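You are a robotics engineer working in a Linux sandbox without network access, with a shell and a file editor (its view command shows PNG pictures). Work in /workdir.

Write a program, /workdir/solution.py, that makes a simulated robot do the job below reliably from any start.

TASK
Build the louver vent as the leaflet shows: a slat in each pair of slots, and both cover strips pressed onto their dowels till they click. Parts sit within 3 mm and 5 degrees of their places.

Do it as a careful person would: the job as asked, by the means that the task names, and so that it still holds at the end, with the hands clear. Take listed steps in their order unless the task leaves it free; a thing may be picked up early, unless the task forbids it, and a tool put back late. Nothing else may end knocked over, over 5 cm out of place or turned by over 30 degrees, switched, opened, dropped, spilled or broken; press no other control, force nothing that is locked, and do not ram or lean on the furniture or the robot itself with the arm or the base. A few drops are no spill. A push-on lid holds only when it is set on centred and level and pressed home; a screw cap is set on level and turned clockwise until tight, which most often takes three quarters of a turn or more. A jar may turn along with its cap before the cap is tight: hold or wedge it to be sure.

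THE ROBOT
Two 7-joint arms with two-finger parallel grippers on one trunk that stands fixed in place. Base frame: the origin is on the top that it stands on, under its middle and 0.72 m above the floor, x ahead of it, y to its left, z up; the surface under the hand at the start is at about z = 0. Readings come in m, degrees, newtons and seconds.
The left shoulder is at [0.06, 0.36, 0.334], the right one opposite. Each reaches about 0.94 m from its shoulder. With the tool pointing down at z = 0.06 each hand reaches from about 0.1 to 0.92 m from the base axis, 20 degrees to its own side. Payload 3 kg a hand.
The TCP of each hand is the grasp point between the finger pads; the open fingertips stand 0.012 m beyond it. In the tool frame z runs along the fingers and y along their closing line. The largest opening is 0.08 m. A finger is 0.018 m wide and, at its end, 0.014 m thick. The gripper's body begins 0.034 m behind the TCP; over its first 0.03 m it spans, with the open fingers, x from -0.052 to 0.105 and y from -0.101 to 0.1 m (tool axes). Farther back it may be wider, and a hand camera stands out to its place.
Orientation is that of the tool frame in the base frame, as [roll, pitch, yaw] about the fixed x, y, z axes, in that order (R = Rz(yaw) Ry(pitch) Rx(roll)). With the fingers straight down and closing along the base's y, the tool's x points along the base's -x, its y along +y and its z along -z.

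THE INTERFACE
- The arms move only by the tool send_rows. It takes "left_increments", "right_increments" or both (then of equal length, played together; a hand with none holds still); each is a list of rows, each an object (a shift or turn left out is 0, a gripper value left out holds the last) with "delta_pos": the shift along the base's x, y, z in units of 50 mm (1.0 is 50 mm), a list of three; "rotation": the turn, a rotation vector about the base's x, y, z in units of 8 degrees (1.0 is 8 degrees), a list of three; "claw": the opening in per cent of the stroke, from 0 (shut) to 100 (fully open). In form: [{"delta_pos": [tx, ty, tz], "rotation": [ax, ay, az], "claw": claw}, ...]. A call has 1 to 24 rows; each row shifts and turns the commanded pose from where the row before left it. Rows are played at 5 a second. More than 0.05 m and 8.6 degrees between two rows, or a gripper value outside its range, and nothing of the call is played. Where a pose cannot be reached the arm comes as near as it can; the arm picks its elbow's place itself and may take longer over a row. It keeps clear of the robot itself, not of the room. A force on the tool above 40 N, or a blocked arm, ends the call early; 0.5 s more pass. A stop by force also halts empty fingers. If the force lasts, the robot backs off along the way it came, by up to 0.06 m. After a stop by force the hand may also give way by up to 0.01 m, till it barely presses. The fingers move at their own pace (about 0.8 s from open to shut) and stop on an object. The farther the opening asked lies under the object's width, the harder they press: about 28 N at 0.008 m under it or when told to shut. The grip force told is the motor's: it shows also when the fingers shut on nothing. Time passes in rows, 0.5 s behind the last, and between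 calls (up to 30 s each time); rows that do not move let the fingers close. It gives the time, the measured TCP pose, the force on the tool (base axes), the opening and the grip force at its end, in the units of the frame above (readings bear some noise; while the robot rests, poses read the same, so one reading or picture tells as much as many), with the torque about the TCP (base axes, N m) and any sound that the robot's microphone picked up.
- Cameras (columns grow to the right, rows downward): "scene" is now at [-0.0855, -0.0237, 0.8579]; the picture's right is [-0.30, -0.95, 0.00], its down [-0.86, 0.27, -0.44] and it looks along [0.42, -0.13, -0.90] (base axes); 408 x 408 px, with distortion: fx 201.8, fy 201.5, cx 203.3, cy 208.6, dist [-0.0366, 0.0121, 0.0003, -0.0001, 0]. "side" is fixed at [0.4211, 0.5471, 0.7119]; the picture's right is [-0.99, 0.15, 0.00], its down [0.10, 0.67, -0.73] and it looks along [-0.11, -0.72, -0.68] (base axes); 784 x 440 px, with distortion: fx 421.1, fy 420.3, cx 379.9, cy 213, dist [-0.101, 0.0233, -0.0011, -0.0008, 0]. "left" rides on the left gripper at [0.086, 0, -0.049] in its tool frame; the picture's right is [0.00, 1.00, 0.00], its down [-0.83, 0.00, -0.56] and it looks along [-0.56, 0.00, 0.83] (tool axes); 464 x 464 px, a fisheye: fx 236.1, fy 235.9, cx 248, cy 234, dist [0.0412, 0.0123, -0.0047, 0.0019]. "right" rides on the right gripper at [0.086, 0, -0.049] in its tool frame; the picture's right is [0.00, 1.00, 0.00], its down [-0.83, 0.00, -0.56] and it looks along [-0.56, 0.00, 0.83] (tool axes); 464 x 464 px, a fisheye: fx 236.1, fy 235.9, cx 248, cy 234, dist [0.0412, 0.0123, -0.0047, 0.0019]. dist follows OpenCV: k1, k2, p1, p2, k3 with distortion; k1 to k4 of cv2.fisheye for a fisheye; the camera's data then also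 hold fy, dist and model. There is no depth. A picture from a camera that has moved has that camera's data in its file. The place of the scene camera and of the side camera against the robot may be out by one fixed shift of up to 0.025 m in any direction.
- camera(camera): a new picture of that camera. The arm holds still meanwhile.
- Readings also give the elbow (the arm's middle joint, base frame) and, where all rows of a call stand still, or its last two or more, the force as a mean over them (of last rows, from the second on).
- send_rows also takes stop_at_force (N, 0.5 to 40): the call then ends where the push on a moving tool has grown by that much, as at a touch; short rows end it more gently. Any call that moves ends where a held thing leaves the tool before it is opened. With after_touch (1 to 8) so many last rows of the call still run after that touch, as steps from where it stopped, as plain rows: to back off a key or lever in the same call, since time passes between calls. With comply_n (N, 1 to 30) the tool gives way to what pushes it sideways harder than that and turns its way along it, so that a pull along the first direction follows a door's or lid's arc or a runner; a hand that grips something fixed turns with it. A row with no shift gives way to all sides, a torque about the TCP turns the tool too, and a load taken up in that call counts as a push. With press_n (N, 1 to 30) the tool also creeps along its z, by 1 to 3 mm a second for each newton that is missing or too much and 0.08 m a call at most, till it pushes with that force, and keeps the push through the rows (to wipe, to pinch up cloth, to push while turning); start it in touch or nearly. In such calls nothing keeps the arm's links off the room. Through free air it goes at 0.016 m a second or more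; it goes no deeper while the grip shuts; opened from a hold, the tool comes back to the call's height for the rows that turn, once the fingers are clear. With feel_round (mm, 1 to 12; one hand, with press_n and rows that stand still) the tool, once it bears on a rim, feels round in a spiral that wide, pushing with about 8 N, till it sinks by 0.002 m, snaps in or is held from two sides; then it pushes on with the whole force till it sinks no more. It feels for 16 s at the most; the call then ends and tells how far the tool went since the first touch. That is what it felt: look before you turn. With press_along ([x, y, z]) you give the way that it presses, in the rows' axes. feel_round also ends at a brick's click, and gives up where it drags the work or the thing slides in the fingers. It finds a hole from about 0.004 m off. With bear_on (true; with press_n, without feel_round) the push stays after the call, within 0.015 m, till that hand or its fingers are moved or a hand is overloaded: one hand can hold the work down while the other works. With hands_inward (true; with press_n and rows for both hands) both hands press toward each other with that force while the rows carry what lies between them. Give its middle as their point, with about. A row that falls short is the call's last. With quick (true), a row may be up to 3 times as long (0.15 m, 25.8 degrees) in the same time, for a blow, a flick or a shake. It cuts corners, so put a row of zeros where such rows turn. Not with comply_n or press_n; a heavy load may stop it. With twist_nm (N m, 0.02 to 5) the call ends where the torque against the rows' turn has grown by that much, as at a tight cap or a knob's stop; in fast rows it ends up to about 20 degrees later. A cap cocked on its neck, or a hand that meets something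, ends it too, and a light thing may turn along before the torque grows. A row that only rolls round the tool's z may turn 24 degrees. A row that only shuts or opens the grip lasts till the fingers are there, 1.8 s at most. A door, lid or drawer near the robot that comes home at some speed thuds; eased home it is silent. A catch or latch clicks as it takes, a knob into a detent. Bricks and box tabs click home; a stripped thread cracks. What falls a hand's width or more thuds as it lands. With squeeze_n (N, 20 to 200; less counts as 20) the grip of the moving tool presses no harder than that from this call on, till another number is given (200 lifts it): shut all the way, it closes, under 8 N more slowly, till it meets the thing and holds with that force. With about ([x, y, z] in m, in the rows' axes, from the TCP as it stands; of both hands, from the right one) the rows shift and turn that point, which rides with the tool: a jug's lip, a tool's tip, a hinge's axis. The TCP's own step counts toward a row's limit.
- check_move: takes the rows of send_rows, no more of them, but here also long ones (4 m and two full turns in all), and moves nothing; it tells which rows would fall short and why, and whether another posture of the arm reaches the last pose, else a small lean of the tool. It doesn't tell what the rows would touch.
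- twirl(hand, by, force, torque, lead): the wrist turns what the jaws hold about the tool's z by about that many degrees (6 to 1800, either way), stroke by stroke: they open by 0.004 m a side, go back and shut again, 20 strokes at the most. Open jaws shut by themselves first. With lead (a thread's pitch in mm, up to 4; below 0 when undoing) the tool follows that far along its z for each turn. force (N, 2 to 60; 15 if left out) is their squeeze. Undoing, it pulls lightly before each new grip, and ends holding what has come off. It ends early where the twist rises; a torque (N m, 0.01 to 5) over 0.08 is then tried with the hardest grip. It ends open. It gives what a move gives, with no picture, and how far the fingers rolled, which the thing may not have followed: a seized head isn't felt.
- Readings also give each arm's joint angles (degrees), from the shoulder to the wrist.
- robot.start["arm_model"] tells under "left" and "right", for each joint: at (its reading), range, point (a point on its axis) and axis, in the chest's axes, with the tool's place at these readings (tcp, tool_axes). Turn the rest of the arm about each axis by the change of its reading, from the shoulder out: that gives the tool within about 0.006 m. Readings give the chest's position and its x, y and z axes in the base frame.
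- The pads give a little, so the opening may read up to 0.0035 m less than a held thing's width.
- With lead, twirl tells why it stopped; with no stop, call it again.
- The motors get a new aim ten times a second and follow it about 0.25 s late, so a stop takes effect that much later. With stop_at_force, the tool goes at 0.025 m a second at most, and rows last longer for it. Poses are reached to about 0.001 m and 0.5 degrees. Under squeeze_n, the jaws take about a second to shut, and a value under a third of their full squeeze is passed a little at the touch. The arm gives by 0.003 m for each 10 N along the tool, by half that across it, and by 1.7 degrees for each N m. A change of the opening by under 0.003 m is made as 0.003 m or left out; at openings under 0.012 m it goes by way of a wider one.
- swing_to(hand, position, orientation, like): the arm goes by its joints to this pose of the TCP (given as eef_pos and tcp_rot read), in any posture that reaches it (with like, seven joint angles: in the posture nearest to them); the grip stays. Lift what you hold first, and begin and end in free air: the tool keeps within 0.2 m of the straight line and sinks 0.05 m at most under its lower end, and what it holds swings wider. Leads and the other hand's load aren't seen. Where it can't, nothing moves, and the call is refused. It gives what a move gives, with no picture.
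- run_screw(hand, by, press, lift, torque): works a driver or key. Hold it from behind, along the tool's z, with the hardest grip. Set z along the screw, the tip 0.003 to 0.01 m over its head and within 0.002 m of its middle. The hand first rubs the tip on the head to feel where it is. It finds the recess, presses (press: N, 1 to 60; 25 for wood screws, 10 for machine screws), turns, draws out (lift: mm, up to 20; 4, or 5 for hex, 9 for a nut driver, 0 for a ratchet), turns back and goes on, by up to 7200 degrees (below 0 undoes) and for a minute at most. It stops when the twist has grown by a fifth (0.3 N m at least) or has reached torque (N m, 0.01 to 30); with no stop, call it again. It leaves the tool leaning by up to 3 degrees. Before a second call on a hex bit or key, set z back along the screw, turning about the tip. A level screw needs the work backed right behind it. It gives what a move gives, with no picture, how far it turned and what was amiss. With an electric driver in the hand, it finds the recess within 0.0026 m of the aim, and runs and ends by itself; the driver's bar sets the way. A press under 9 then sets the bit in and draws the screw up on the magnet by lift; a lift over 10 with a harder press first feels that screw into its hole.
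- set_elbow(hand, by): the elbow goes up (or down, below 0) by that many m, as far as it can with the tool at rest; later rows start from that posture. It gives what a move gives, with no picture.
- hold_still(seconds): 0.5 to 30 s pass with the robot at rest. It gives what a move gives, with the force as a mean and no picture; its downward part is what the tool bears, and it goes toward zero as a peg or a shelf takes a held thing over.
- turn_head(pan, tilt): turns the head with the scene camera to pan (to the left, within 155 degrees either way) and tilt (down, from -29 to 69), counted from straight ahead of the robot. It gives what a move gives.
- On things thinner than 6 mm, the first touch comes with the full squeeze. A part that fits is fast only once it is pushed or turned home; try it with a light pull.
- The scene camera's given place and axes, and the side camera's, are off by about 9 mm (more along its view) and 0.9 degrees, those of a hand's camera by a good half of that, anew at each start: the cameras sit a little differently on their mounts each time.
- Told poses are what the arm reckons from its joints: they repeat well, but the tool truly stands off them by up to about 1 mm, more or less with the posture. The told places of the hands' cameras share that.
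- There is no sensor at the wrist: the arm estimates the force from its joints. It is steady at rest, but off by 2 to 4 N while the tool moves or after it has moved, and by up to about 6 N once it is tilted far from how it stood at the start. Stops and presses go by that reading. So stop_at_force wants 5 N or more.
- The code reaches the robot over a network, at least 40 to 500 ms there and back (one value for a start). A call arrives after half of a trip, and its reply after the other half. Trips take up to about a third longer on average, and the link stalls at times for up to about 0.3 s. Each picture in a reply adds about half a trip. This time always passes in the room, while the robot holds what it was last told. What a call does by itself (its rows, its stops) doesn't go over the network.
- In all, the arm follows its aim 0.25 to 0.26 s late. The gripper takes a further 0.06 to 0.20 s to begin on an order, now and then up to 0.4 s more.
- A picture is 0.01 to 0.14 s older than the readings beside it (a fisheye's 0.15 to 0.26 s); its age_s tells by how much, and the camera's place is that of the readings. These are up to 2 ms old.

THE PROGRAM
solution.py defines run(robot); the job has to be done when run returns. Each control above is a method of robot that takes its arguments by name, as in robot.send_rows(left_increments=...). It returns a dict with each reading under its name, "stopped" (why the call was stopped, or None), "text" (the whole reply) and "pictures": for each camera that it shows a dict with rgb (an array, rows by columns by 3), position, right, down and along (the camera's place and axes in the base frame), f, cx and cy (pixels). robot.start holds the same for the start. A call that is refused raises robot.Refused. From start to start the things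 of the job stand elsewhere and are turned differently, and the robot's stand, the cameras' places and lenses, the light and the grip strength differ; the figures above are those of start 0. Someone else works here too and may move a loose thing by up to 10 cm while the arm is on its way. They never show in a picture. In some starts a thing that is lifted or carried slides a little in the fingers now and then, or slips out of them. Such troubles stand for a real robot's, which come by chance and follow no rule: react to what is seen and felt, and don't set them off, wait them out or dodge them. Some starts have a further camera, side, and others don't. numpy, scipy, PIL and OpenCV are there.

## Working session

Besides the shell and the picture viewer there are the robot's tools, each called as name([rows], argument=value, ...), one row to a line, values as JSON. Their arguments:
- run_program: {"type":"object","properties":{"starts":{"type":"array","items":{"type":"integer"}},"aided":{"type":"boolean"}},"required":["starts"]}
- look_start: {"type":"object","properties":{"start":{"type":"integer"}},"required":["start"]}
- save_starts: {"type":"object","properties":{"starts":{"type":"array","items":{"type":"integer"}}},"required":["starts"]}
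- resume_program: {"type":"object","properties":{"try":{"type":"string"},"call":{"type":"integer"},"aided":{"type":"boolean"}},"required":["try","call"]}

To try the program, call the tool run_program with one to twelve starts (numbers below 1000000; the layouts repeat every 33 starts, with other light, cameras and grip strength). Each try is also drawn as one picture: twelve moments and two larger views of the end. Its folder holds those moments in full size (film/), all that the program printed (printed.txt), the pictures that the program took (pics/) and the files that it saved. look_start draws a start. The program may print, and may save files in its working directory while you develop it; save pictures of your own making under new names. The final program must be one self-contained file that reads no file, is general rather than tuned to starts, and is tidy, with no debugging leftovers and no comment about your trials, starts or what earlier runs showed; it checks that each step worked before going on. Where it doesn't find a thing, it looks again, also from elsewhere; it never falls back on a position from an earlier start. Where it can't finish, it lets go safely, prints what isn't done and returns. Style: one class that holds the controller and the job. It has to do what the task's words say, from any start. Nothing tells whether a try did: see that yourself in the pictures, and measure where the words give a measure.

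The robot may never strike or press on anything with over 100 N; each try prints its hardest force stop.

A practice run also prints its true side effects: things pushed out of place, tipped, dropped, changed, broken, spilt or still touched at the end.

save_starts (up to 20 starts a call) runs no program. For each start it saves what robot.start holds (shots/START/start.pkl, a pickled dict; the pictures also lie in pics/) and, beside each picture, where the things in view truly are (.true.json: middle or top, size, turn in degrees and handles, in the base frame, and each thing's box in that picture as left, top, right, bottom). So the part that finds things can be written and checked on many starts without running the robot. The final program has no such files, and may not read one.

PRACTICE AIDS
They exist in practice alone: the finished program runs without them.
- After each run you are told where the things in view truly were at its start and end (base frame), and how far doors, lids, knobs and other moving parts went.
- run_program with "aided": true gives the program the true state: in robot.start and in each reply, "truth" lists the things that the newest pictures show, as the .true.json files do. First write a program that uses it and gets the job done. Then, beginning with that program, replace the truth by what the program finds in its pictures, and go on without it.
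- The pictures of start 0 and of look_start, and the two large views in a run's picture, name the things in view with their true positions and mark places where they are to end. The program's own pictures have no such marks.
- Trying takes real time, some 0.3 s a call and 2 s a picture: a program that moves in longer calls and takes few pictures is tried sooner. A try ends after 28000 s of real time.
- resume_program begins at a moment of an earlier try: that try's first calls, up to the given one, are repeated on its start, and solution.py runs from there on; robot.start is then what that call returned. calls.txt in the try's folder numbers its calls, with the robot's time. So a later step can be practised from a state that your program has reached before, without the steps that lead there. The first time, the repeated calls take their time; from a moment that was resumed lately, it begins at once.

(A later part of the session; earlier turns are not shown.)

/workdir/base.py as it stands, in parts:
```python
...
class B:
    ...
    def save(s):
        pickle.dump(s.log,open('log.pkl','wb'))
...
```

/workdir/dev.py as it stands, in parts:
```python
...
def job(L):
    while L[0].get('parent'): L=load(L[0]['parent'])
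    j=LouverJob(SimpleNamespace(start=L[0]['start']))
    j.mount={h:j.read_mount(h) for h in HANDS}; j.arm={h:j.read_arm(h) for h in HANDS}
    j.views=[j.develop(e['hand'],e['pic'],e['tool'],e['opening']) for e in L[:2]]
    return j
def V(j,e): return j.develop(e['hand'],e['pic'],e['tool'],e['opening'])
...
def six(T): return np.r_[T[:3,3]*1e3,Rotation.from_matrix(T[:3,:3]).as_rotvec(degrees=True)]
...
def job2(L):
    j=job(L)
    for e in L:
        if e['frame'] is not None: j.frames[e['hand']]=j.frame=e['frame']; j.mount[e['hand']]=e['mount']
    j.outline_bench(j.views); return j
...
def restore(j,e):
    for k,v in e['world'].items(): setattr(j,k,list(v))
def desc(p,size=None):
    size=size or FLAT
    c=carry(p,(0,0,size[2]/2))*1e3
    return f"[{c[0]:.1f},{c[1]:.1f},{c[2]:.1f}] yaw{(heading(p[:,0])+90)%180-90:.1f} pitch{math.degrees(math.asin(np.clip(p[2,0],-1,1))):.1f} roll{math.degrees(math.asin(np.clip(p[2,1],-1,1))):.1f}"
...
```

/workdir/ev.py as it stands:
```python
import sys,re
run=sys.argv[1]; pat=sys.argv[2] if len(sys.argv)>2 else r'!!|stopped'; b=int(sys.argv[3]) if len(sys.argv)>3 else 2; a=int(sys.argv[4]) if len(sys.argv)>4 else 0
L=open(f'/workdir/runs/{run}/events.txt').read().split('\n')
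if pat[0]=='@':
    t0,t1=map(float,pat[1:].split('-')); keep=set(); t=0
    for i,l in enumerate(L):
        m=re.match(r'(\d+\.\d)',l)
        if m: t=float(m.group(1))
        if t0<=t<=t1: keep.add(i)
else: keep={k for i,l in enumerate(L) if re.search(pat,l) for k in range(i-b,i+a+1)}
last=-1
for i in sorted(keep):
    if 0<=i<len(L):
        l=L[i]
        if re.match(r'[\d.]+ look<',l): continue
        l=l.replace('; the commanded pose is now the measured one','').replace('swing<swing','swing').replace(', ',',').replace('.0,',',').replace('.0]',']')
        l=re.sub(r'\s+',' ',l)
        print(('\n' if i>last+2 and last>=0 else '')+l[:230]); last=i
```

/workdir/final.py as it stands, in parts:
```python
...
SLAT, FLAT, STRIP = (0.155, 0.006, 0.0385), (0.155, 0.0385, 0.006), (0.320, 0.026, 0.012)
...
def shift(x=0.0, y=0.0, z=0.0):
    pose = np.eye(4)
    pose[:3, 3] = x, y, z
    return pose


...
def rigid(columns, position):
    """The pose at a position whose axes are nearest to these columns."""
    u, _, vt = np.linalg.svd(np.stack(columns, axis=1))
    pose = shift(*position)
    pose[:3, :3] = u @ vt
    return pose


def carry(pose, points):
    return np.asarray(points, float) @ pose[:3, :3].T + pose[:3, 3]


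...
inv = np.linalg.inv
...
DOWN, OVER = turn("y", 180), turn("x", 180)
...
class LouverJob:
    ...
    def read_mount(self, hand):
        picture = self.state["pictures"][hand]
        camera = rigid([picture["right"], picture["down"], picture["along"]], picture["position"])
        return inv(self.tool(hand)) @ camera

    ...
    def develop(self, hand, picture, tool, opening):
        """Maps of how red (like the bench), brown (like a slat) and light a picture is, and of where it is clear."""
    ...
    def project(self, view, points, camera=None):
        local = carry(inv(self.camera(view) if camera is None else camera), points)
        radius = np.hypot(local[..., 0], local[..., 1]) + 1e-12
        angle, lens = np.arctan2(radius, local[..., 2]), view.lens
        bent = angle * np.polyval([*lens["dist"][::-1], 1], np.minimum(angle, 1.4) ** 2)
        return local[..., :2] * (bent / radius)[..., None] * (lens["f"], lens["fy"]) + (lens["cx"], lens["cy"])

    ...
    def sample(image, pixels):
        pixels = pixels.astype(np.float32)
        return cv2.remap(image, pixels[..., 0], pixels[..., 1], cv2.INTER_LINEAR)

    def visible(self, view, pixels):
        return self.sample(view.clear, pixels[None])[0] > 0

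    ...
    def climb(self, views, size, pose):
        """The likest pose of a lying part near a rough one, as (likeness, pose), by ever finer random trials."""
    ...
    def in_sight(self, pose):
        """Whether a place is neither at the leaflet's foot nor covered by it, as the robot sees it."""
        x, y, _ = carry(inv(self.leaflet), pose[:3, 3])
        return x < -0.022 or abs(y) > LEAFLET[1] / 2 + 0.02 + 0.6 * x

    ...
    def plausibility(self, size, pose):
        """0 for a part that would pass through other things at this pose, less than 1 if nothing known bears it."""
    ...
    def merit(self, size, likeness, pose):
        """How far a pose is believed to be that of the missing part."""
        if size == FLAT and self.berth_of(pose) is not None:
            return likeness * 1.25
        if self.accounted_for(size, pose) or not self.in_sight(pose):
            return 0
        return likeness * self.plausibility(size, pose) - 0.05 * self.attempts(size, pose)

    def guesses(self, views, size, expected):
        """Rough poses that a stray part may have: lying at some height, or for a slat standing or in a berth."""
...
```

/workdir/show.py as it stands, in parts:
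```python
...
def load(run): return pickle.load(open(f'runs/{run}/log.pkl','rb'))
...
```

View /workdir/v/a184.png

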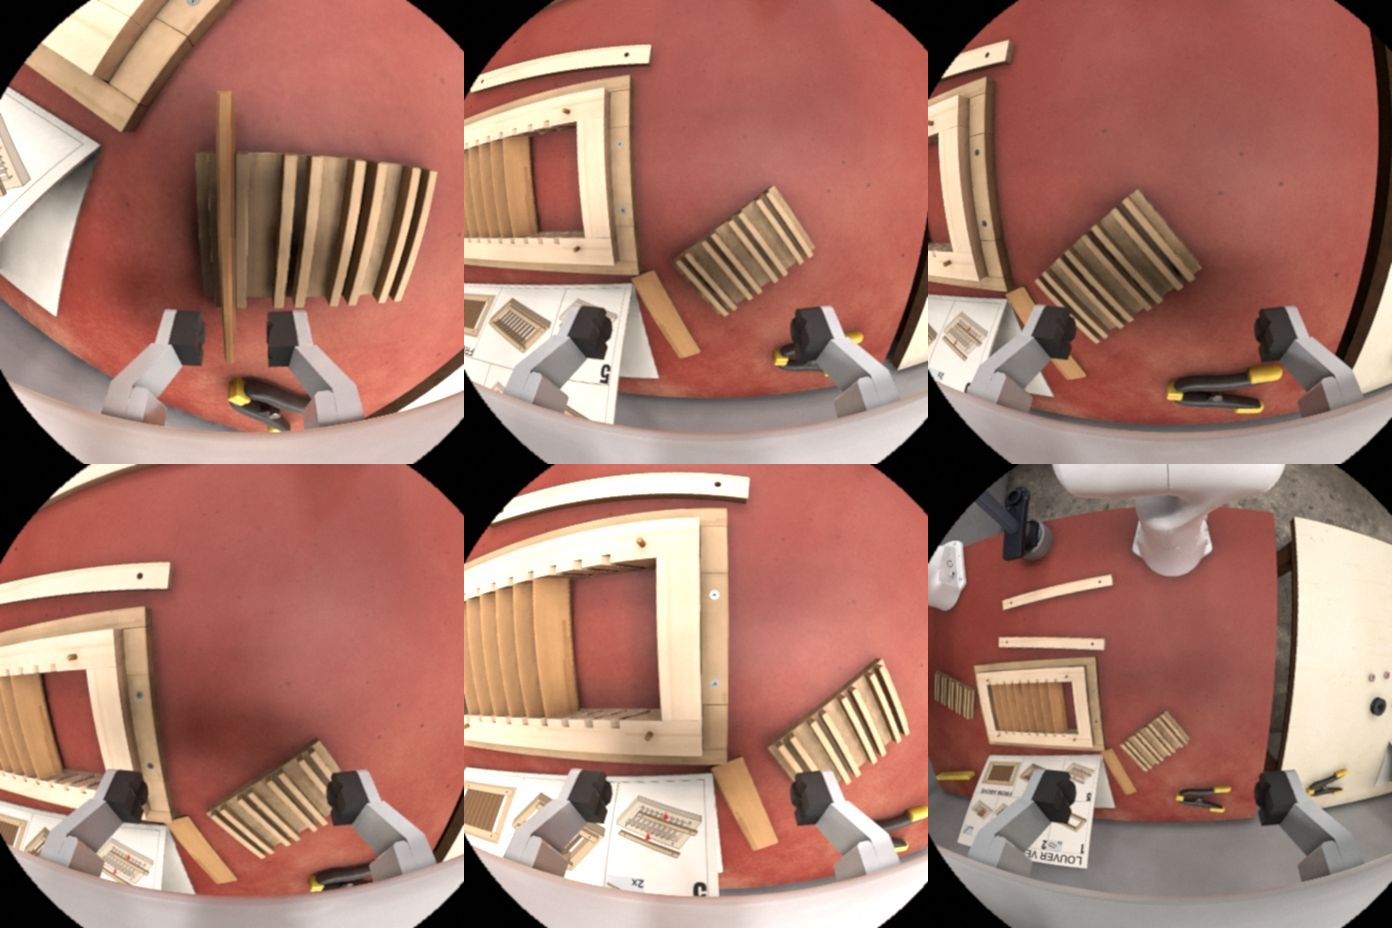

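```bash
cd /workdir && cat show.py && cat > rp.py <<'E'
# pictures of a clean-build run as views
from dev import *
import json
from PIL import Image
def pic(run,name):
    d=json.load(open(f'/workdir/runs/{run}/pics/{name}.json')); d['rgb']=np.array(Image.open(f'/workdir/runs/{run}/pics/{name}.png').convert('RGB')); return d
def PV(j,run,name,opening=0.08):
    d=pic(run,name); hand=name.split('_')[1]
    tool=rigid([d['right'],d['down'],d['along']],d['position'])@inv(j.read_mount(hand))
    return j.develop(hand,d,tool,opening)
E
cat > q70.py <<'E'
from rp import *
L=load('057_start184'); j=job2(L)
e=[e for e in L if len(e['world']['empty'])==3][0]; restore(j,e)
print('leaflet',six(j.leaflet))
R='056_start184'
for names,exp in ((('267_left','273_left','277_left','281_left'),(0.583,0.261,0.05)),(('684_right','689_right','693_right','698_right'),(0.73,-0.54,0.02))):
    views=[PV(j,R,n) for n in names]
    fits=[j.climb(views,FLAT,g) for g in j.guesses(views,FLAT,shift(*exp)@DOWN)]
    for l,p in sorted(fits,key=lambda f:-f[0])[:5]:
        face=np.array(list(itertools.product(np.linspace(-0.4,0.4,9),(-0.3,0,0.3),[0])))*FLAT
        px=j.project(views[0],carry(p,face))[None]
        print(f'{l:.2f}',desc(p),'merit %.2f'%j.merit(FLAT,l,p),'sight',j.in_sight(p),'plaus',j.plausibility(FLAT,p),'brown %.2f red %.2f light %.2f'%tuple(np.median(j.sample(m,px)) for m in (views[0].brown,views[0].red,views[0].light)))
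    print()
E
python3 q70.py; python3 - <<'E'
import json,glob,collections
c=collections.defaultdict(set)
for f in glob.glob('/workdir/shots/*/*.true.json')+glob.glob('/workdir/shots/*/pics/*.true.json'):
    d=json.load(open(f)); d=d if isinstance(d,list) else d.get('things',d)
    for t in d:
        if t['name'] not in('louver slat','cover strip','slat stand','leaflet','louver frame'): c[t['name']].add((tuple(round(x,2) for x in t['centre']),tuple(t['size'])))
for k,v in c.items(): print(k,len(v),sorted(v)[:12])
E
```

```text
import sys,pickle,cv2,numpy as np
def load(run): return pickle.load(open(f'runs/{run}/log.pkl','rb'))
def tile(ims,cols,scale=1.0,labels=None):
    h=max(i.shape[0] for i in ims); w=max(i.shape[1] for i in ims)
    h2,w2=int(h*scale),int(w*scale)
    rows=(len(ims)+cols-1)//cols
    M=np.zeros((rows*h2,cols*w2,3),np.uint8)
    for k,i in enumerate(ims):
        if i.ndim==2: i=np.dstack([i]*3)
        i=cv2.resize(i,(int(i.shape[1]*scale),int(i.shape[0]*scale)),interpolation=cv2.INTER_CUBIC if scale>1 else cv2.INTER_AREA)
        r,c=divmod(k,cols); M[r*h2:r*h2+i.shape[0],c*w2:c*w2+i.shape[1]]=i
        cv2.putText(M,str(labels[k] if labels else k),(c*w2+3,r*h2+14),0,0.5,(0,255,0),1)
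    return M
def out(name,M): cv2.imwrite(f'/workdir/v/{name}.png',M[...,::-1] if M.ndim==3 else M)
if __name__=='__main__':
    L=load(sys.argv[1]); idx=eval(sys.argv[2]); idx=[i for i in idx if i<len(L)]
    flip=len(sys.argv)>5
    out('a',tile([np.ascontiguousarray(L[i]['pic']['rgb'][::-1,::-1]) if flip else L[i]['pic']['rgb'] for i in idx],int(sys.argv[3]),float(sys.argv[4]),[f"{i} {L[i]['tag']}" for i in idx]))
leaflet [608.48 -51.77  -0.     0.     0.     4.83]
0.76 [647.7,202.6,3.4] yaw22.6 pitch0.5 roll-2.2 merit 0.00 sight False plaus 1 brown 0.75 red -0.28 light 4.99
0.75 [646.9,203.0,4.2] yaw22.5 pitch1.1 roll-1.1 merit 0.00 sight False plaus 1 brown 0.75 red -0.28 light 5.00
0.63 [641.9,201.9,8.9] yaw22.0 pitch2.0 roll-17.8 merit 0.00 sight False plaus 1 brown 0.75 red -0.27 light 4.97
0.58 [641.0,201.9,10.3] yaw21.8 pitch2.3 roll-20.1 merit 0.00 sight False plaus 1 brown 0.75 red -0.27 light 4.97
0.35 [634.4,201.9,17.6] yaw22.1 pitch6.3 roll-37.5 merit 0.00 sight False plaus 1 brown 0.74 red -0.27 light 4.97

0.07 [716.6,-545.4,40.6] yaw2.0 pitch33.1 roll-0.9 merit 0.07 sight True plaus 1 brown 1.98 red -1.46 light 4.87

folding rule 5 [((0.68, -0.45, 0.02), (0.235, 0.017, 0.034)), ((0.73, -0.55, 0.02), (0.235, 0.017, 0.034)), ((0.73, -0.5, 0.02), (0.235, 0.017, 0.034)), ((0.73, -0.45, 0.02), (0.235, 0.017, 0.034)), ((0.73, -0.4, 0.02), (0.235, 0.017, 0.034))]
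spring clamp 3 [((0.7, 0.49, 0.01), (0.152, 0.043, 0.023)), ((0.75, 0.44, 0.01), (0.152, 0.043, 0.023)), ((0.75, 0.49, 0.01), (0.152, 0.043, 0.023))]
```

```bash
cd /workdir && sed -n 639,657p runs/056_start184/calls.txt | tr '\n' ';' && python3 - <<'E'
from PIL import Image
ims=[Image.open(f'/workdir/runs/056_start184/pics/{n}.png') for n in ('684_right','689_right','693_right','698_right','715_right','783_right')]
W=Image.new('RGB',(464*3,464*2))
for i,m in enumerate(ims): W.paste(m,(464*(i%3),464*(i//3)))
W.save('/workdir/v/a184.png')
E
```

```text
639 1018.5 s camera;640 1022.3 s send_rows;641 1024.0 s send_rows;642 1027.5 s swing_to;643 1030.9 s send_rows;644 1032.0 s send_rows;645 1033.7 s send_rows;646 1035.1 s send_rows;647 1037.0 s send_rows;648 1038.5 s send_rows;649 1040.0 s send_rows;650 1041.5 s send_rows;651 1045.5 s send_rows;652 1047.2 s send_rows;653 1050.6 s swing_to;654 1052.3 s send_rows;655 1053.4 s send_rows;656 1053.7 s camera;657 1055.7 s send_rows;
```

View /workdir/v/a184.png

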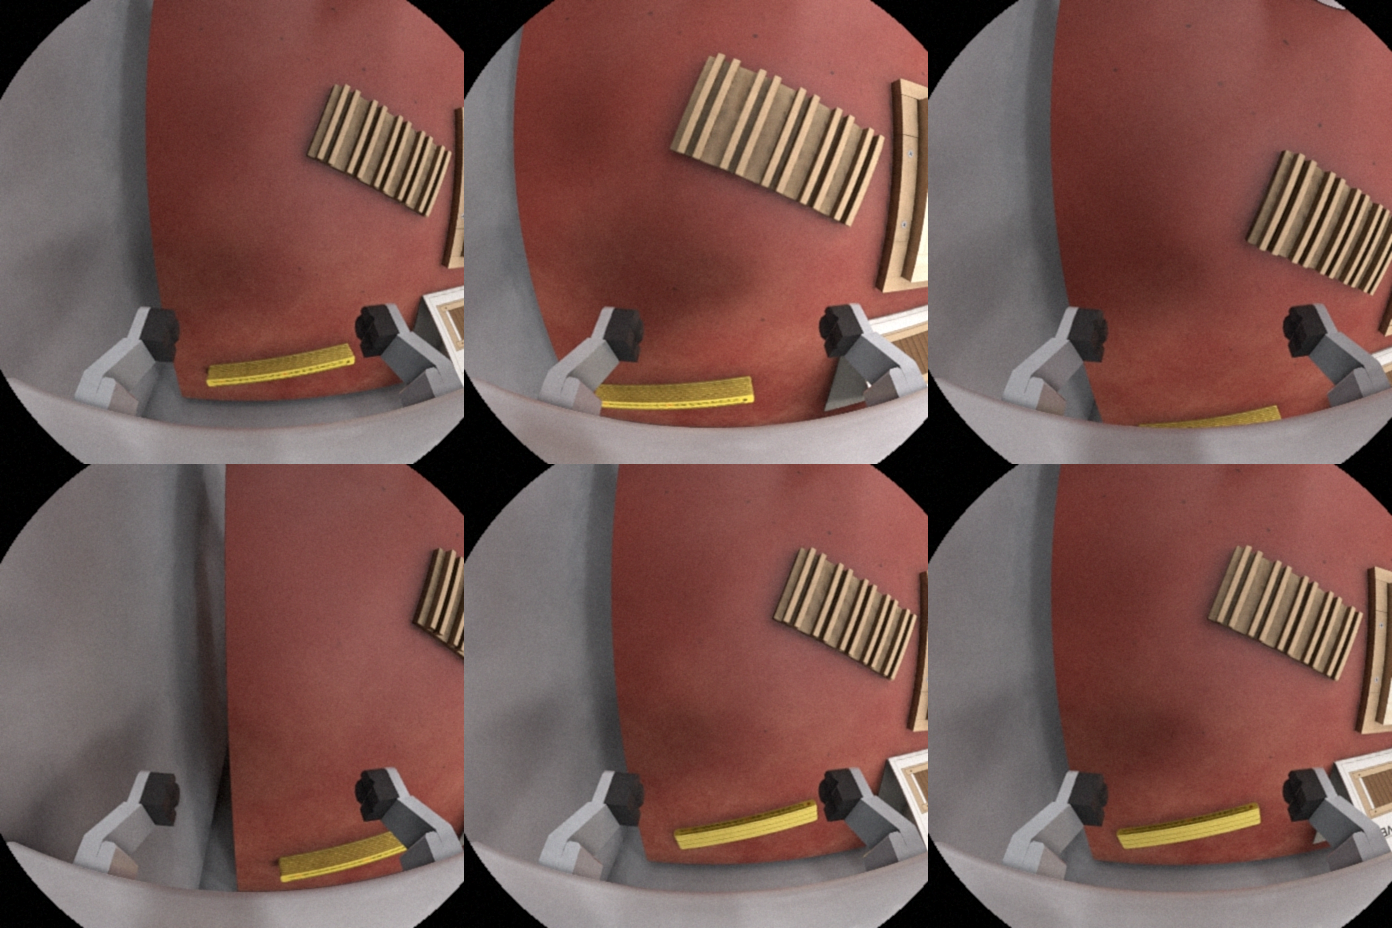

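```bash
cd /workdir && cat q55.py && cat > q71.py <<'E'
from dev import *
import pickle
face=np.array(list(itertools.product(np.linspace(-0.4,0.4,9),(-0.3,0,0.3),[0])))*FLAT
rows=[]
for d in sorted(glob.glob('runs/0[45]*/log.pkl')):
    run=d.split('/')[1]
    try: L=load(run)
    except Exception: continue
    ks=[k for k,e in enumerate(L) if e.get('stray') and e['stray'][0]==FLAT and e['stray'][2] is not None]
    if not ks: continue
    try: j=job(L)
    except Exception as x: continue
    for k in ks:
        p=L[k]['stray'][2]; vals=[]
        for e in L[k-3:k+1]:
            if e['tag']!='look_round': continue
            j.mount[e['hand']]=e['mount']; v=V(j,e); px=j.project(v,carry(p,face)); ok=j.visible(v,px)
            if ok.sum()>8: vals.append([np.median(j.sample(m,px[ok][None])) for m in (v.brown,v.red)])
        if vals:
            lk=max(c[1] for c in L[k]['climbs'])
            rows.append((run,k,*np.median(vals,axis=0),np.max(vals,axis=0)[0],lk))
pickle.dump(rows,open('strayc.pkl','wb'))
a=np.array([r[2:] for r in rows]); print(len(a)); print(np.percentile(a,[0,1,5,25,50,75,95,99,100],axis=0))
for r in sorted(rows,key=lambda r:-r[4])[:6]: print(r[:2],np.round(r[2:],2))
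E
timeout 550 python3 q71.py
```

```text
from dev import *
import re
for r in sys.argv[1:]:
    L=load(r); print('==',r)
    ev=open(f'runs/{r}/events.txt').read().split('\n'); t=0; out_=[]
    for l in ev:
        m=re.match(r'([\d.]+) ',l)
        if m: t=float(m[1])
        if l.startswith('!! stray#'):
            k=int(re.search(r'#(\d+)',l)[1]); e=L[k]; s=e['stray']
            out_.append(f"\n  {t:.0f} #{k} slot{e['world']['empty'][:1]} "+('None' if s[2] is None else desc(s[2],s[0])))
        elif l.startswith('!! ') and 'blind' not in l and 'miss' not in l: out_.append(' |'+l[3:28])
        elif ' grip<take' in l and 'o=0.026' not in l and 'o=0.04' not in l: out_.append(' g'+re.search(r'o=([\d.]+)',l)[1][2:])
    print(''.join(out_)[:3300])
371
[[ 0.34 -0.36  0.41  0.33]
 [ 0.43 -0.34  0.46  0.36]
 [ 0.5  -0.32  0.7   0.38]
 [ 0.72 -0.29  0.76  0.43]
 [ 0.75 -0.26  0.8   0.51]
 [ 0.79 -0.23  0.84  0.57]
 [ 0.82 -0.18  1.06  0.78]
 [ 0.88 -0.14  1.23  0.84]
 [ 0.92  0.15  1.37  0.87]]
('054_start167', 39) [ 0.76 -0.23  1.37  0.43]
('055_start119', 26) [ 0.76 -0.18  1.27  0.4 ]
('046_start103', 62) [ 0.8  -0.22  1.27  0.4 ]
('046_start103', 72) [ 0.79 -0.22  1.26  0.38]
('050_start124', 27) [ 0.72 -0.2   1.21  0.45]
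('049_start102', 17) [ 0.76 -0.18  1.21  0.47]
```

```bash
cd /workdir && python3 q55.py 055_start122 | cut -c1-170 | head -90
```

```text
== 055_start122
 g0053 g0053 g0053 g0053 |forced drop |insert_slat x
  259 #26 slot[3] [447.5,-18.9,31.3] yaw-14.3 pitch13.2 roll40.1 g0078 |take x
  312 #30 slot[3] [446.6,-25.0,32.8] yaw-20.2 pitch14.9 roll41.1 g0063 |take x
  373 #34 slot[3] [447.7,-30.7,32.2] yaw-25.2 pitch13.8 roll38.0 g0082 g0053 |forced drop |sweep x |insert_slat x
  472 #41 slot[4] [447.4,289.0,11.5] yaw2.6 pitch-0.5 roll25.8 g0053 g0053 |forced drop |sweep x |insert_slat x
  574 #49 slot[5] [453.0,254.2,7.5] yaw3.2 pitch-1.2 roll13.0 |swing failed left [0.34 0 |['it found no way there;  |take x
  632 #53 slot[5] [454.4,253.5,7.4] yaw3.9 pitch-0.1 roll13.0 |drag |HIT bear<drag<fetch_or_dr
  680 #57 slot[5] [454.4,249.9,3.0] yaw4.7 pitch0.0 roll0.0 |drag |HIT bear<drag<fetch_or_dr
  735 #61 slot[5] [448.8,288.8,11.3] yaw5.0 pitch-0.4 roll20.7 |take x
  798 #65 slot[5] [448.8,284.6,9.4] yaw6.0 pitch-1.3 roll-15.6 |take x
  856 #69 slot[5] [449.0,284.7,9.2] yaw5.8 pitch-0.9 roll-15.1 |drag
  906 #73 slot[5] None g0053 g0053
  1222 #107 slot[7] [457.9,283.9,3.0] yaw3.4 pitch0.0 roll0.0 |take x
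  1280 #111 slot[7] [460.9,246.5,3.0] yaw2.3 pitch0.0 roll0.0 |drag
  1326 #115 slot[7] [471.3,251.2,6.0] yaw4.8 pitch-0.3 roll3.0 |drag
  1376 #119 slot[7] [474.4,251.5,3.0] yaw5.8 pitch0.0 roll0.0 |drag
  1434 #123 slot[7] [486.9,259.0,3.0] yaw8.7 pitch0.0 roll0.0 |take x
  1486 #127 slot[7] [486.9,258.9,3.0] yaw8.5 pitch0.0 roll0.0 |take x
  1549 #131 slot[7] [549.6,134.5,51.6] yaw-89.1 pitch-0.2 roll-49.9 g0 |take x
  1605 #135 slot[7] [464.6,293.8,6.2] yaw8.2 pitch-0.4 roll-5.0 g0 |take x
  1664 #139 slot[7] [490.2,251.5,3.0] yaw8.5 pitch0.0 roll0.0 |drag
  1724 #143 slot[7] [499.8,258.3,3.0] yaw9.1 pitch0.0 roll0.0 |take x
  1776 #147 slot[7] [499.8,258.5,3.0] yaw9.3 pitch0.0 roll0.0 |take x
  1831 #151 slot[7] [499.6,258.6,3.0] yaw9.1 pitch0.0 roll0.0 |drag
  1887 #155 slot[7] None
  2016 #171 slot[7] None
  2144 #187 slot[7] None
```

```bash
cd /workdir && python3 ev.py 055_start122 '@1222-1262' | cut -c1-200 | head -24; echo ....; python3 ev.py 055_start122 '@1326-1352' | cut -c1-200 | head -14;  echo ....; python3 ev.py 055_start122 '@1434-1460' | cut -c1-200 | head -16; python3 show.py 055_start122 '[104,105,107,120,124,148]' 3 1.0
```

```text
1232.4 grip<fetch<fetch_or_drag r [340.1,-359.8,659.8] [179.9,-20,-179.8] F=[0.5,-1.7,1.9] o=0.0467 q=[0,-24,0,90,0,133,0] 
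1234.1 move<withdraw<park l [446.1,177.7,160.2] [179.8,-19.9,179.7] F=[1.4,-1,3.1] o=0.0799 q=[22,5,1,138,9,56,16] 
1236.9 swing<park<travel l [339.7,359.8,660.4] [180,-19.8,-179.8] F=[0.8,-0.8,2.6] o=0.0799 q=[0,-24,0,90,0,133,0] 
1240.7 swing<travel<fetch r [399.9,280.4,125.3] [-179.9,0,-176.6] F=[0.4,-2.4,1.2] o=0.0467 q=[61,45,1,82,-1,53,59] 
1242.2 move<travel<fetch r [400.8,280.1,70.4] [-179.9,0,-176.6] F=[0.9,-1.6,2.1] o=0.0467 q=[61,50,1,81,-1,48,59] 
1243.3 move<take<fetch r [400.8,280.1,70.6] [-179.9,0,-176.6] F=[0.9,-1.5,2] o=0.0467 q=[61,50,1,81,-1,48,59] 
1246.0 move<take<fetch r [400.7,280.6,31.4] [-179.9,0,-176.6] F=[-0.5,-1.5,2.1] o=0.0467 q=[61,55,1,80,-1,46,59] 
1247.5 move<settle<take r [400.8,280.8,31.4] [-179.9,0,-176.6] F=[0.9,-1.8,1.7] o=0.0467 q=[61,55,1,80,-1,46,59] 
1249.5 move<take<fetch r [401.1,280.5,18.2] [-179.8,0,-176.6] F=[0.4,-1.2,2.2] o=0.0467 q=[61,56,1,79,-1,45,59] ["stopped in row 5 (right hand): the force on the tool changed by as much as was asked; 
1250.8 move<take<fetch r [400.8,280.2,47.4] [-179.9,0,-176.6] F=[-1,-0.8,2.3] o=0.0467 q=[61,53,1,80,-1,47,59] 
!! take x
1251.9 grip<look_round<find_stray l [339.7,359.7,660.3] [-180,-20,-179.9] F=[0.2,0.1,2.4] o=0.0799 q=[0,-24,0,90,0,134,0] 
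1253.7 move<withdraw<park r [400.3,280.4,124.7] [-179.9,0,-176.6] F=[0.3,-1.3,2] o=0.0467 q=[61,45,1,82,-1,53,59] 
1256.7 swing<park<travel r [340.2,-360.3,660.2] [-179.9,-19.7,-179.9] F=[0.1,-1.5,1.1] o=0.0467 q=[0,-24,0,90,0,133,0] 
1259.4 swing<travel<look_round l [446.7,283.8,219.7] [179.8,-20.1,179.7] F=[2.3,-1.7,3.6] o=0.0799 q=[4,-6,6,140,4,65,7] 
1261.1 move<travel<look_round l [506.7,284.3,220.3] [179.9,-20.1,179.7] F=[0.9,-0.8,2.7] o=0.0799 q=[4,4,5,129,3,67,7] 
....
1338.2 grip<drag<fetch_or_drag l [506.3,160.7,159.9] [-179.9,-19.9,179.5] F=[0,-1.4,1] o=0.0 q=[24,14,-2,125,9,60,16] 
1339.8 move<withdraw<travel l [446.3,160.9,160.1] [-179.9,-19.8,179.5] F=[2.4,-1.1,3.1] o=0.0 q=[25,6,0,136,10,56,17] 
1341.2 swing<travel<drag l [446.8,251.6,125] [179.9,-15.2,-175.1] F=[2.3,-1.9,1.3] o=0.0 q=[20,5,-5,146,8,44,13] 
1342.9 move<travel<drag l [470.9,251.2,40.5] [179.8,-15.3,-175.1] F=[1.3,0,0.7] o=0.0 q=[13,21,1,140,8,34,12] 
1345.7 move<drag<fetch_or_drag l [471.7,250.9,19.8] [179.8,-15.2,-175.2] F=[0.7,-1.3,1.9] o=0.0 q=[13,24,1,139,8,31,11] ["stopped in row 10 (left hand): the force on the tool changed by as much as was
1349.0 bear<drag<fetch_or_drag l [508.6,277,20] [179.8,-15.2,-175.1] F=[1,-0.4,2] o=0.0 q=[11,27,-1,133,7,35,9] 
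1350.1 move<lift_off<drag l [508,276.4,49.6] [179.8,-15.1,-175.1] F=[1.2,-0.6,2] o=0.0 q=[11,23,-1,134,6,38,9] 
....
1445.6 grip<fetch<fetch_or_drag l [506.4,168.7,160.1] [180,-19.9,179.6] F=[-0.1,-1.9,2] o=0.0469 q=[21,14,0,126,8,60,15] 
1447.2 move<withdraw<travel l [446.2,168.5,159.6] [180,-19.7,179.6] F=[2.4,-0.4,2.1] o=0.0469 q=[22,6,1,137,9,56,17] 
1449.2 swing<travel<fetch l [447.3,270.4,124.4] [179.9,0,-171.4] F=[2.4,0.9,2.3] o=0.0469 q=[17,0,-4,157,0,24,22] 
1451.3 move<travel<fetch l [552.7,269.2,69.7] [179.9,-0.1,-171.4] F=[1.7,0.7,3.2] o=0.0469 q=[11,21,0,136,0,23,19] 
1452.4 move<take<fetch l [551.8,269.4,69.8] [180,0,-171.4] F=[1.8,-1,2.8] o=0.0469 q=[11,21,0,137,0,22,19] 
1454.9 move<take<fetch l [552.3,269.1,30.2] [180,0,-171.4] F=[1.5,-1.5,2.8] o=0.0469 q=[11,27,0,135,0,18,19] 
1456.3 move<settle<take l [551.6,269,30.9] [180,0,-171.4] F=[3.1,0.9,3.2] o=0.0469 q=[11,27,0,135,0,18,19] 
1458.3 move<take<fetch l [552.6,269.1,18] [179.8,-0.1,-171.4] F=[1.8,-0.7,4.4] o=0.0469 q=[11,29,0,134,0,17,19] ["stopped in row 5 (left hand): the force on the tool changed by as much as was asked; t
1459.9 move<take<fetch l [552,268.9,47.7] [180,0,-171.4] F=[2,-0.8,2.8] o=0.0469 q=[11,24,0,136,0,20,19] 
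!! take x
```

View /workdir/v/a.png

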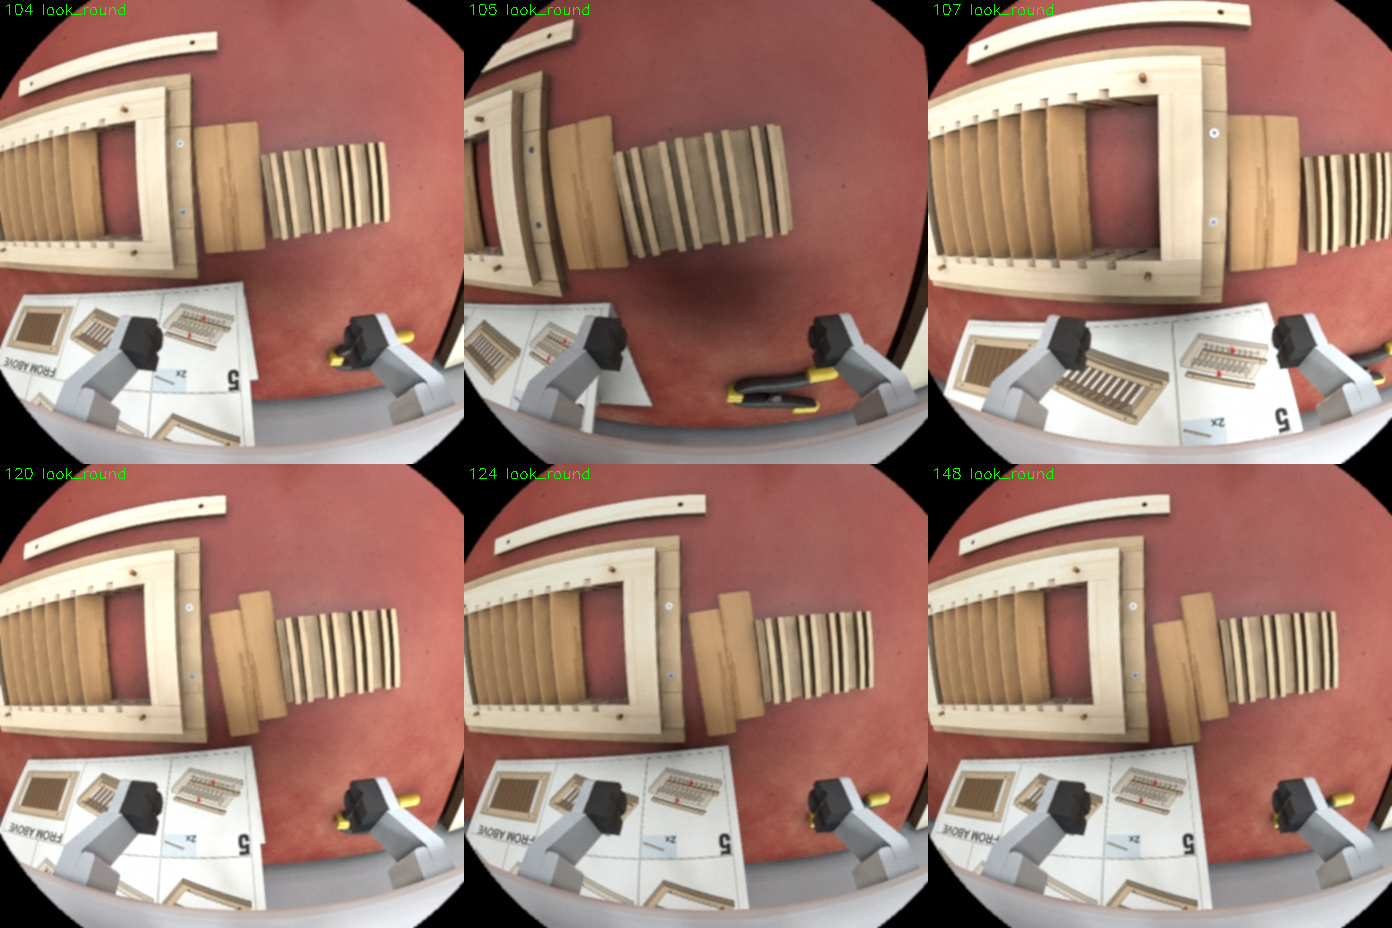

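```bash
cd /workdir && python3 q55.py 055_start127 055_start113 055_start115 | cut -c1-150 | head -100
```

```text
== 055_start127
 g0051 |forced drop |insert_slat x
  106 #16 slot[0] [504.2,-159.0,47.1] yaw48.0 pitch2.9 roll-43.2 g0051 g0051 g0051 |forced drop |insert_slat x
  220 #26 slot[2] [647.8,-340.0,32.2] yaw72.0 pitch0.3 roll-83.0 g0051 g0051 |forced drop |sweep x |insert_slat x
  324 #38 slot[3] [429.7,-86.8,39.0] yaw37.9 pitch0.0 roll0.0 |swing failed left [ 0.436 |['it found no way there;  g0374 g0051 g0051 g0051 |forced dr
  513 #52 slot[6] [258.7,94.6,16.2] yaw50.1 pitch2.9 roll-37.5 |drag
  551 #55 slot[6] [258.8,94.8,16.6] yaw49.5 pitch1.8 roll-37.4 |take x
  590 #59 slot[6] [258.8,95.5,15.8] yaw49.8 pitch2.6 roll-37.1 |drag
  633 #62 slot[6] [257.8,96.8,14.6] yaw48.8 pitch0.6 roll-45.6 g0086 g0259 |take x
  678 #66 slot[6] [259.9,97.2,14.5] yaw46.3 pitch0.0 roll-43.8 g009 |take x
  730 #70 slot[6] None g0051 g0051
  915 #95 slot[8] [322.0,38.0,38.3] yaw43.2 pitch-3.3 roll-38.1 g0 g0259 |take x
  967 #99 slot[8] [260.5,96.9,13.7] yaw44.3 pitch-0.9 roll-43.4 g0061 |HIT grip<take<fetch |SLIP g0259 |take x
  1021 #103 slot[8] [259.8,99.8,13.7] yaw45.6 pitch0.3 roll-40.6 |drag
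  1056 #106 slot[8] [259.9,99.3,13.0] yaw45.1 pitch-1.2 roll-32.0 |drag
  1099 #109 slot[8] [261.0,100.3,13.3] yaw45.3 pitch0.4 roll-32.2 |drag
  1135 #112 slot[8] [260.7,100.1,13.1] yaw45.3 pitch-0.6 roll-31.3 |drag
  1172 #115 slot[8] [260.4,100.3,13.2] yaw45.3 pitch-0.4 roll-31.6 |drag
  1213 #118 slot[8] None
  1299 #133 slot[8] None
  1391 #148 slot[8] [262.0,99.8,13.6] yaw45.1 pitch0.1 roll-33.8 |drag
  1429 #151 slot[8] [264.9,101.8,22.4] yaw48.3 pitch8.7 roll-39.8 g0 g0259 |take x
  1476 #155 slot[8] None
  1563 #170 slot[8] [261.5,100.2,13.2] yaw45.5 pitch0.2 roll-33.5 |drag
  1605 #173 slot[8] None
  1687 #188 slot[8] [261.8,100.5,13.7] yaw45.2 pitch0.0 roll-34.0 |drag
== 055_start113
 g0052 g0052 |forced drop |sweep x |insert_slat x
  139 #19 slot[1] [444.3,82.7,39.0] yaw-2.1 pitch0.0 roll0.0 g0376 g0052 g0052 |forced drop |insert_slat x
  280 #30 slot[3] [347.1,288.2,32.9] yaw40.4 pitch0.1 roll-86.0 g0052 g0052 g0052 g0052 |forced drop |sweep x |insert_slat x
  458 #48 slot[6] [426.0,-319.2,3.0] yaw3.3 pitch0.0 roll0.0 |drag
  490 #52 slot[6] [393.7,-321.0,3.0] yaw3.3 pitch0.0 roll0.0 |drag
  530 #56 slot[6] [355.7,-324.5,3.0] yaw3.4 pitch0.0 roll0.0 g0373 |HIT grip<take<fetch |hand_over x |HIT move<lay_down<recover
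  595 #64 slot[6] None g0052 g0052 |forced drop |sweep x |insert_slat x
  705 #76 slot[7] [355.9,-328.9,3.0] yaw-2.1 pitch0.0 roll0.0 g0374
  848 #95 slot[8] None
  939 #111 slot[8] None
  1032 #127 slot[8] [436.0,-295.8,14.5] yaw-0.2 pitch0.3 roll39.2 |drag |HIT bear<drag<fetch_or_dr
  1074 #131 slot[8] [436.1,-297.7,14.3] yaw-0.2 pitch0.1 roll48.5 g0 g0259 |take x
  1126 #135 slot[8] [436.2,-305.8,6.3] yaw-0.2 pitch-0.1 roll4.9 |drag
  1166 #139 slot[8] [465.5,-323.2,3.0] yaw0.3 pitch0.0 roll0.0 |drag |HIT bear<drag<fetch_or_dr
  1208 #143 slot[8] [479.5,-323.1,3.0] yaw0.2 pitch0.0 roll0.0 |drag
  1248 #147 slot[8] [516.2,-323.2,3.0] yaw-0.1 pitch0.0 roll0.0 |HIT grip<take<fetch |take x
  1301 #151 slot[8] [516.0,-323.2,3.0] yaw-0.1 pitch0.0 roll0.0 |HIT move<take<fetch g0373 g0252 |forced drop
  1423 #160 slot[] [477.5,-52.6,39.0] yaw89.2 pitch1.9 roll-10.5 g0257 |forced drop
  1476 #164 slot[] [502.8,-82.2,42.0] yaw89.2 pitch0.0 roll0.0 g0252 |forced drop g0252
== 055_start115
 g0053 g0053 |forced drop |insert_slat x
  154 #20 slot[1] [443.6,-179.0,32.1] yaw17.6 pitch14.7 roll-38.9 |take x
  198 #24 slot[1] [443.5,-178.8,32.5] yaw17.4 pitch14.6 roll-38.5 |take x
  246 #28 slot[1] [443.3,-178.3,32.5] yaw17.3 pitch14.6 roll-39.7 |drag
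  290 #32 slot[1] [443.4,-178.3,32.1] yaw17.7 pitch14.4 roll-37.3 |travel x
  330 #36 slot[1] [443.3,-178.4,32.8] yaw17.3 pitch15.0 roll-37.9 |take x
  371 #40 slot[1] [443.3,-178.6,32.1] yaw17.5 pitch14.5 roll-38.7 |drag
  413 #44 slot[1] [454.3,-174.4,29.1] yaw17.5 pitch15.3 roll-38.3 |take x
  462 #48 slot[1] [439.5,-179.5,26.5] yaw16.4 pitch4.1 roll-41.7 g0161 |SLIP |take x
  518 #52 slot[1] [444.5,-189.6,27.9] yaw22.8 pitch13.6 roll-18.5 g0355 |take x
  565 #56 slot[1] [441.6,-187.2,32.8] yaw26.2 pitch14.8 roll-36.3 |take x
  611 #60 slot[1] [441.6,-187.3,32.7] yaw26.2 pitch14.9 roll-35.7 |drag
  656 #64 slot[1] [441.7,-186.3,30.8] yaw28.2 pitch13.5 roll-31.0 g0374 |hand_over x
  718 #68 slot[1] [356.9,-80.6,39.0] yaw-89.9 pitch0.0 roll0.0 g0376 g0053 g0053 |forced drop |sweep x |insert_slat x
  883 #80 slot[3] [335.9,265.0,29.2] yaw-0.8 pitch0.4 roll-6.7 g0053 g0053 g0053 g0053 g0053 |forced drop |sweep x |insert_slat x
  1082 #97 slot[7] [443.3,-311.8,3.0] yaw2.6 pitch0.0 roll0.0 |drag
  1123 #101 slot[7] [419.8,-327.6,3.0] yaw5.3 pitch0.0 roll0.0 g0374 |slat_is_home x
  1226 #110 slot[7] [448.2,-2.8,32.5] yaw-10.9 pitch14.5 roll40.5 g0068 |insert_slat x |HIT move<sweep<<genexpr> |sweep x
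  1282 #114 slot[7] [451.1,17.7,24.8] yaw3.3 pitch-15.9 roll-3.9 g0373 |SLIP |take x
  1335 #118 slot[7] [452.7,16.2,23.6] yaw2.4 pitch-14.5 roll0.6 g0374
  1489 #135 slot[8] [333.9,264.3,29.0] yaw-0.4 pitch-0.5 roll1.8 g0374 |insert_slat x
  1581 #141 slot[8] [358.4,-79.6,53.6] yaw-89.9 pitch-0.5 roll-89.4 g0052 g0252 g0252 |forced drop |sweep x
  1721 #150 slot[] [289.3,-83.2,33.6] yaw-8.8 pitch10.1 roll1.4 g0254 |forced drop |sweep x
  1769 #154 slot[] [396.3,-83.8,42.0] yaw83.2 pitch0.0 roll0.0 |take x
  1810 #158 slot[] [384.4,-81.2,42.0] yaw80.8 pitch0.0 roll0.0 |take x
  1846 #162 slot[] [328.2,-57.9,39.7] yaw54.9 pitch-10.5 roll-7.9 g0256
```

```bash
cd /workdir && python3 ev.py 055_start127 '@1021-1056' | cut -c1-190 | grep -v look_round | head -10; python3 ev.py 055_start127 '@633-660' | cut -c1-190 | grep -v look_round | head -14; python3 ev.py 055_start113 '@530-575' | cut -c1-190 | grep -v look_round | head -24; python3 show.py 055_start127 '[50,51,52,104,105,106]' 3 1.0
```

```text
!! stray#103
!! drag
1031.5 grip<drag<fetch_or_drag r [372.9,56.5,160.6] [-180,-19.9,-134.7] F=[-0.6,-1,1.3] o=0.0 q=[52,19,1,117,2,64,6] 
1032.9 move<withdraw<travel r [330.8,14,159.9] [-180,-19.8,-134.6] F=[1.4,0.4,0.2] o=0.0 q=[52,11,2,130,3,59,6] 
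1034.1 swing<travel<drag r [250.5,93.4,125.4] [-179.9,-15,-134.3] F=[0.8,-2.4,1.6] o=0.0 q=[66,16,0,128,7,49,15] 
1035.5 move<travel<drag r [258.6,101.4,48.3] [-180,-14.9,-134.3] F=[-0.9,-1.2,1.6] o=0.0 q=[65,28,0,125,7,41,14] 
1037.2 move<drag<fetch_or_drag r [258.9,101.7,36.9] [-180,-14.9,-134.3] F=[0.5,-1.2,1.5] o=0.0 q=[65,29,1,125,7,40,14] ["stopped in row 6 (right hand): the force on the tool changed by as mu
1040.2 bear<drag<fetch_or_drag r [269.4,144.1,27.1] [-180,-14.9,-134.3] F=[-0.9,-2.7,3.2] o=0.0 q=[65,36,1,115,7,44,15] 
1041.0 move<lift_off<drag r [269.2,144,56.9] [-180,-14.8,-134.3] F=[0.1,-1.3,1.3] o=0.0 q=[65,32,1,116,6,46,16] 
1048.9 move<withdraw<travel r [234.1,108.8,220.3] [179.8,-19.8,-134.8] F=[0.7,0.8,2] o=0.0797 q=[63,10,4,121,7,68,18] 
!! stray#62
641.2 grip<fetch<fetch_or_drag r [354.8,74.3,160.2] [-180,-20.1,-134.7] F=[-1.2,-1.7,0.5] o=0.0259 q=[56,20,-1,116,4,64,7] 
642.6 move<withdraw<travel r [312.1,32.3,160.8] [180,-20,-134.7] F=[0.4,0.7,0.6] o=0.0259 q=[56,12,0,129,4,60,8] 
644.1 swing<travel<fetch r [258.2,86,125] [-179.7,-0.9,-131] F=[2.4,-1.6,1.9] o=0.0259 q=[66,11,0,139,0,30,17] 
645.3 move<travel<fetch r [264.2,92.4,71.7] [180,-0.5,-131.1] F=[1.2,-1.5,1.3] o=0.0259 q=[66,20,0,137,0,23,17] 
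646.1 move<take<fetch r [263.8,92.1,71.6] [-180,-0.4,-131] F=[1.3,-1.3,1.4] o=0.0259 q=[66,20,0,137,0,23,17] 
647.5 move<take<fetch r [264,92.3,53.2] [-180,-0.4,-131] F=[0.2,-0.3,2.7] o=0.0259 q=[66,23,0,137,0,21,17] 
648.7 move<settle<take r [264.2,92.6,53] [-180,-0.4,-131] F=[0.1,-0.1,2.6] o=0.0259 q=[65,23,0,137,0,21,17] 
649.9 move<settle<take r [263.9,91.9,52.4] [-179.8,-0.8,-131.5] F=[-0.1,-0.4,2.7] o=0.0259 q=[66,23,0,136,0,21,17] 
651.0 move<settle<take r [264,91.3,52.9] [-179.8,-0.8,-131] F=[-0.6,-0.4,1.4] o=0.0259 q=[65,23,0,137,0,21,17] 
652.2 move<settle<take r [264.4,92.4,52.7] [179.6,-0.5,-131] F=[-0.9,-0.4,2.1] o=0.0259 q=[65,23,1,137,1,20,16] 
653.8 move<take<fetch r [264.5,92.4,31.7] [179.6,-0.5,-131] F=[-0.4,-0.7,3.4] o=0.0259 q=[65,26,1,136,0,18,16] 
654.8 grip<take<fetch r [263,94.9,36.7] [179,-0.3,-131] F=[-3.8,-0.2,11.9] o=0.0086 q=[64,26,2,136,1,18,16] 
656.2 grip<take<fetch r [263.1,94.9,36.7] [179.2,-0.3,-130.9] F=[0.4,-1.8,1.3] o=0.0259 q=[64,26,1,136,1,18,16] 
!! stray#56
538.6 grip<fetch<fetch_or_drag l [340.6,359.9,659.7] [179.9,-20.1,-180] F=[2,1,-1.5] o=0.0466 q=[0,-24,0,90,0,134,0] 
541.3 swing<park<travel r [339.6,-360.1,660.1] [-179.9,-19.8,179.7] F=[0.8,2.1,-1.3] o=0.0797 q=[-1,-24,1,90,0,133,0] 
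544.1 swing<travel<fetch l [317.6,-325.8,126] [-179.9,0.1,-176.5] F=[0.2,1.1,-0.8] o=0.0466 q=[69,46,0,80,0,54,73] 
545.3 move<travel<fetch l [305.9,-327.6,70.8] [-179.8,0,-176.5] F=[1.1,1.3,-1] o=0.0466 q=[70,51,1,80,-1,49,74] 
546.2 move<take<fetch l [305.7,-327.1,70.4] [-179.9,0,-176.5] F=[1.1,1.2,-1] o=0.0466 q=[70,51,1,80,-1,49,74] 
548.4 move<take<fetch l [306.1,-327.7,30.1] [-179.9,0,-176.5] F=[0.2,1.4,-1] o=0.0466 q=[70,56,1,78,-1,46,74] 
549.6 move<settle<take l [306.1,-327.5,30.6] [-179.9,0,-176.5] F=[1.3,2,-2] o=0.0466 q=[70,56,1,78,-1,46,74] 
551.2 move<take<fetch l [306.1,-327.5,12.5] [180,0,-176.4] F=[-0.4,2.7,4.2] o=0.047 q=[70,58,1,77,-1,45,74] 
552.2 grip<take<fetch l [306.3,-328.3,12.7] [180,0,-176.4] F=[0.4,0.6,-0.1] o=0.0373 q=[70,58,1,77,-1,45,74] ['stopped in row 1 (left hand): the force on the tool passed its limit at 40 N (t
!! HIT grip<take<fetch
553.6 move<draw_out<take l [306.4,-327.7,32.6] [180,0,-176.4] F=[1,1.7,-2.5] o=0.04 q=[70,56,1,78,-1,46,74] 
555.1 move<withdraw<bring l [318.3,-326.7,107.5] [-180,0,-176.5] F=[-0.7,2.1,-0.2] o=0.04 q=[69,48,1,79,-1,53,73] 
557.8 move<sweep<<genexpr> l [366.7,-54.6,175.3] [-135.1,0.1,165.2] F=[0.2,1.5,-2.4] o=0.04 q=[-24,22,74,142,67,19,-33] 
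558.6 look#57 present left
 fit n=112 met=0.06 [-0.4 0.1 -2.2] [-0. 2.3 0. ]
 fit n=112 met=0.08 [ 0. 0. -0.3] [0. 0. 0.]
 fit n=112 met=0.06 [-0.4 0.1 -2.2] [-0. 2.3 0. ]
560.9 move<present<hand_over l [367.3,-55.1,178.3] [-135.1,0,165.2] F=[0.2,2.9,-2.1] o=0.04 q=[-25,21,74,142,67,20,-32] 
561.7 look#58 present left
 fit n=112 met=0.00 [-0.5 0. -1.8] [0. 2.4 0. ]
 fit n=112 met=0.00 [ 0. 0. -0.1] [ 0. -0. 0.]
 fit n=112 met=0.00 [-0.5 0. -1.8] [0. 2.4 0. ]
564.0 move<present<hand_over l [366.7,-56.3,177.1] [-135,-0.1,165.1] F=[0.3,2.8,-2.4] o=0.04 q=[-24,22,74,142,67,19,-32] 
```

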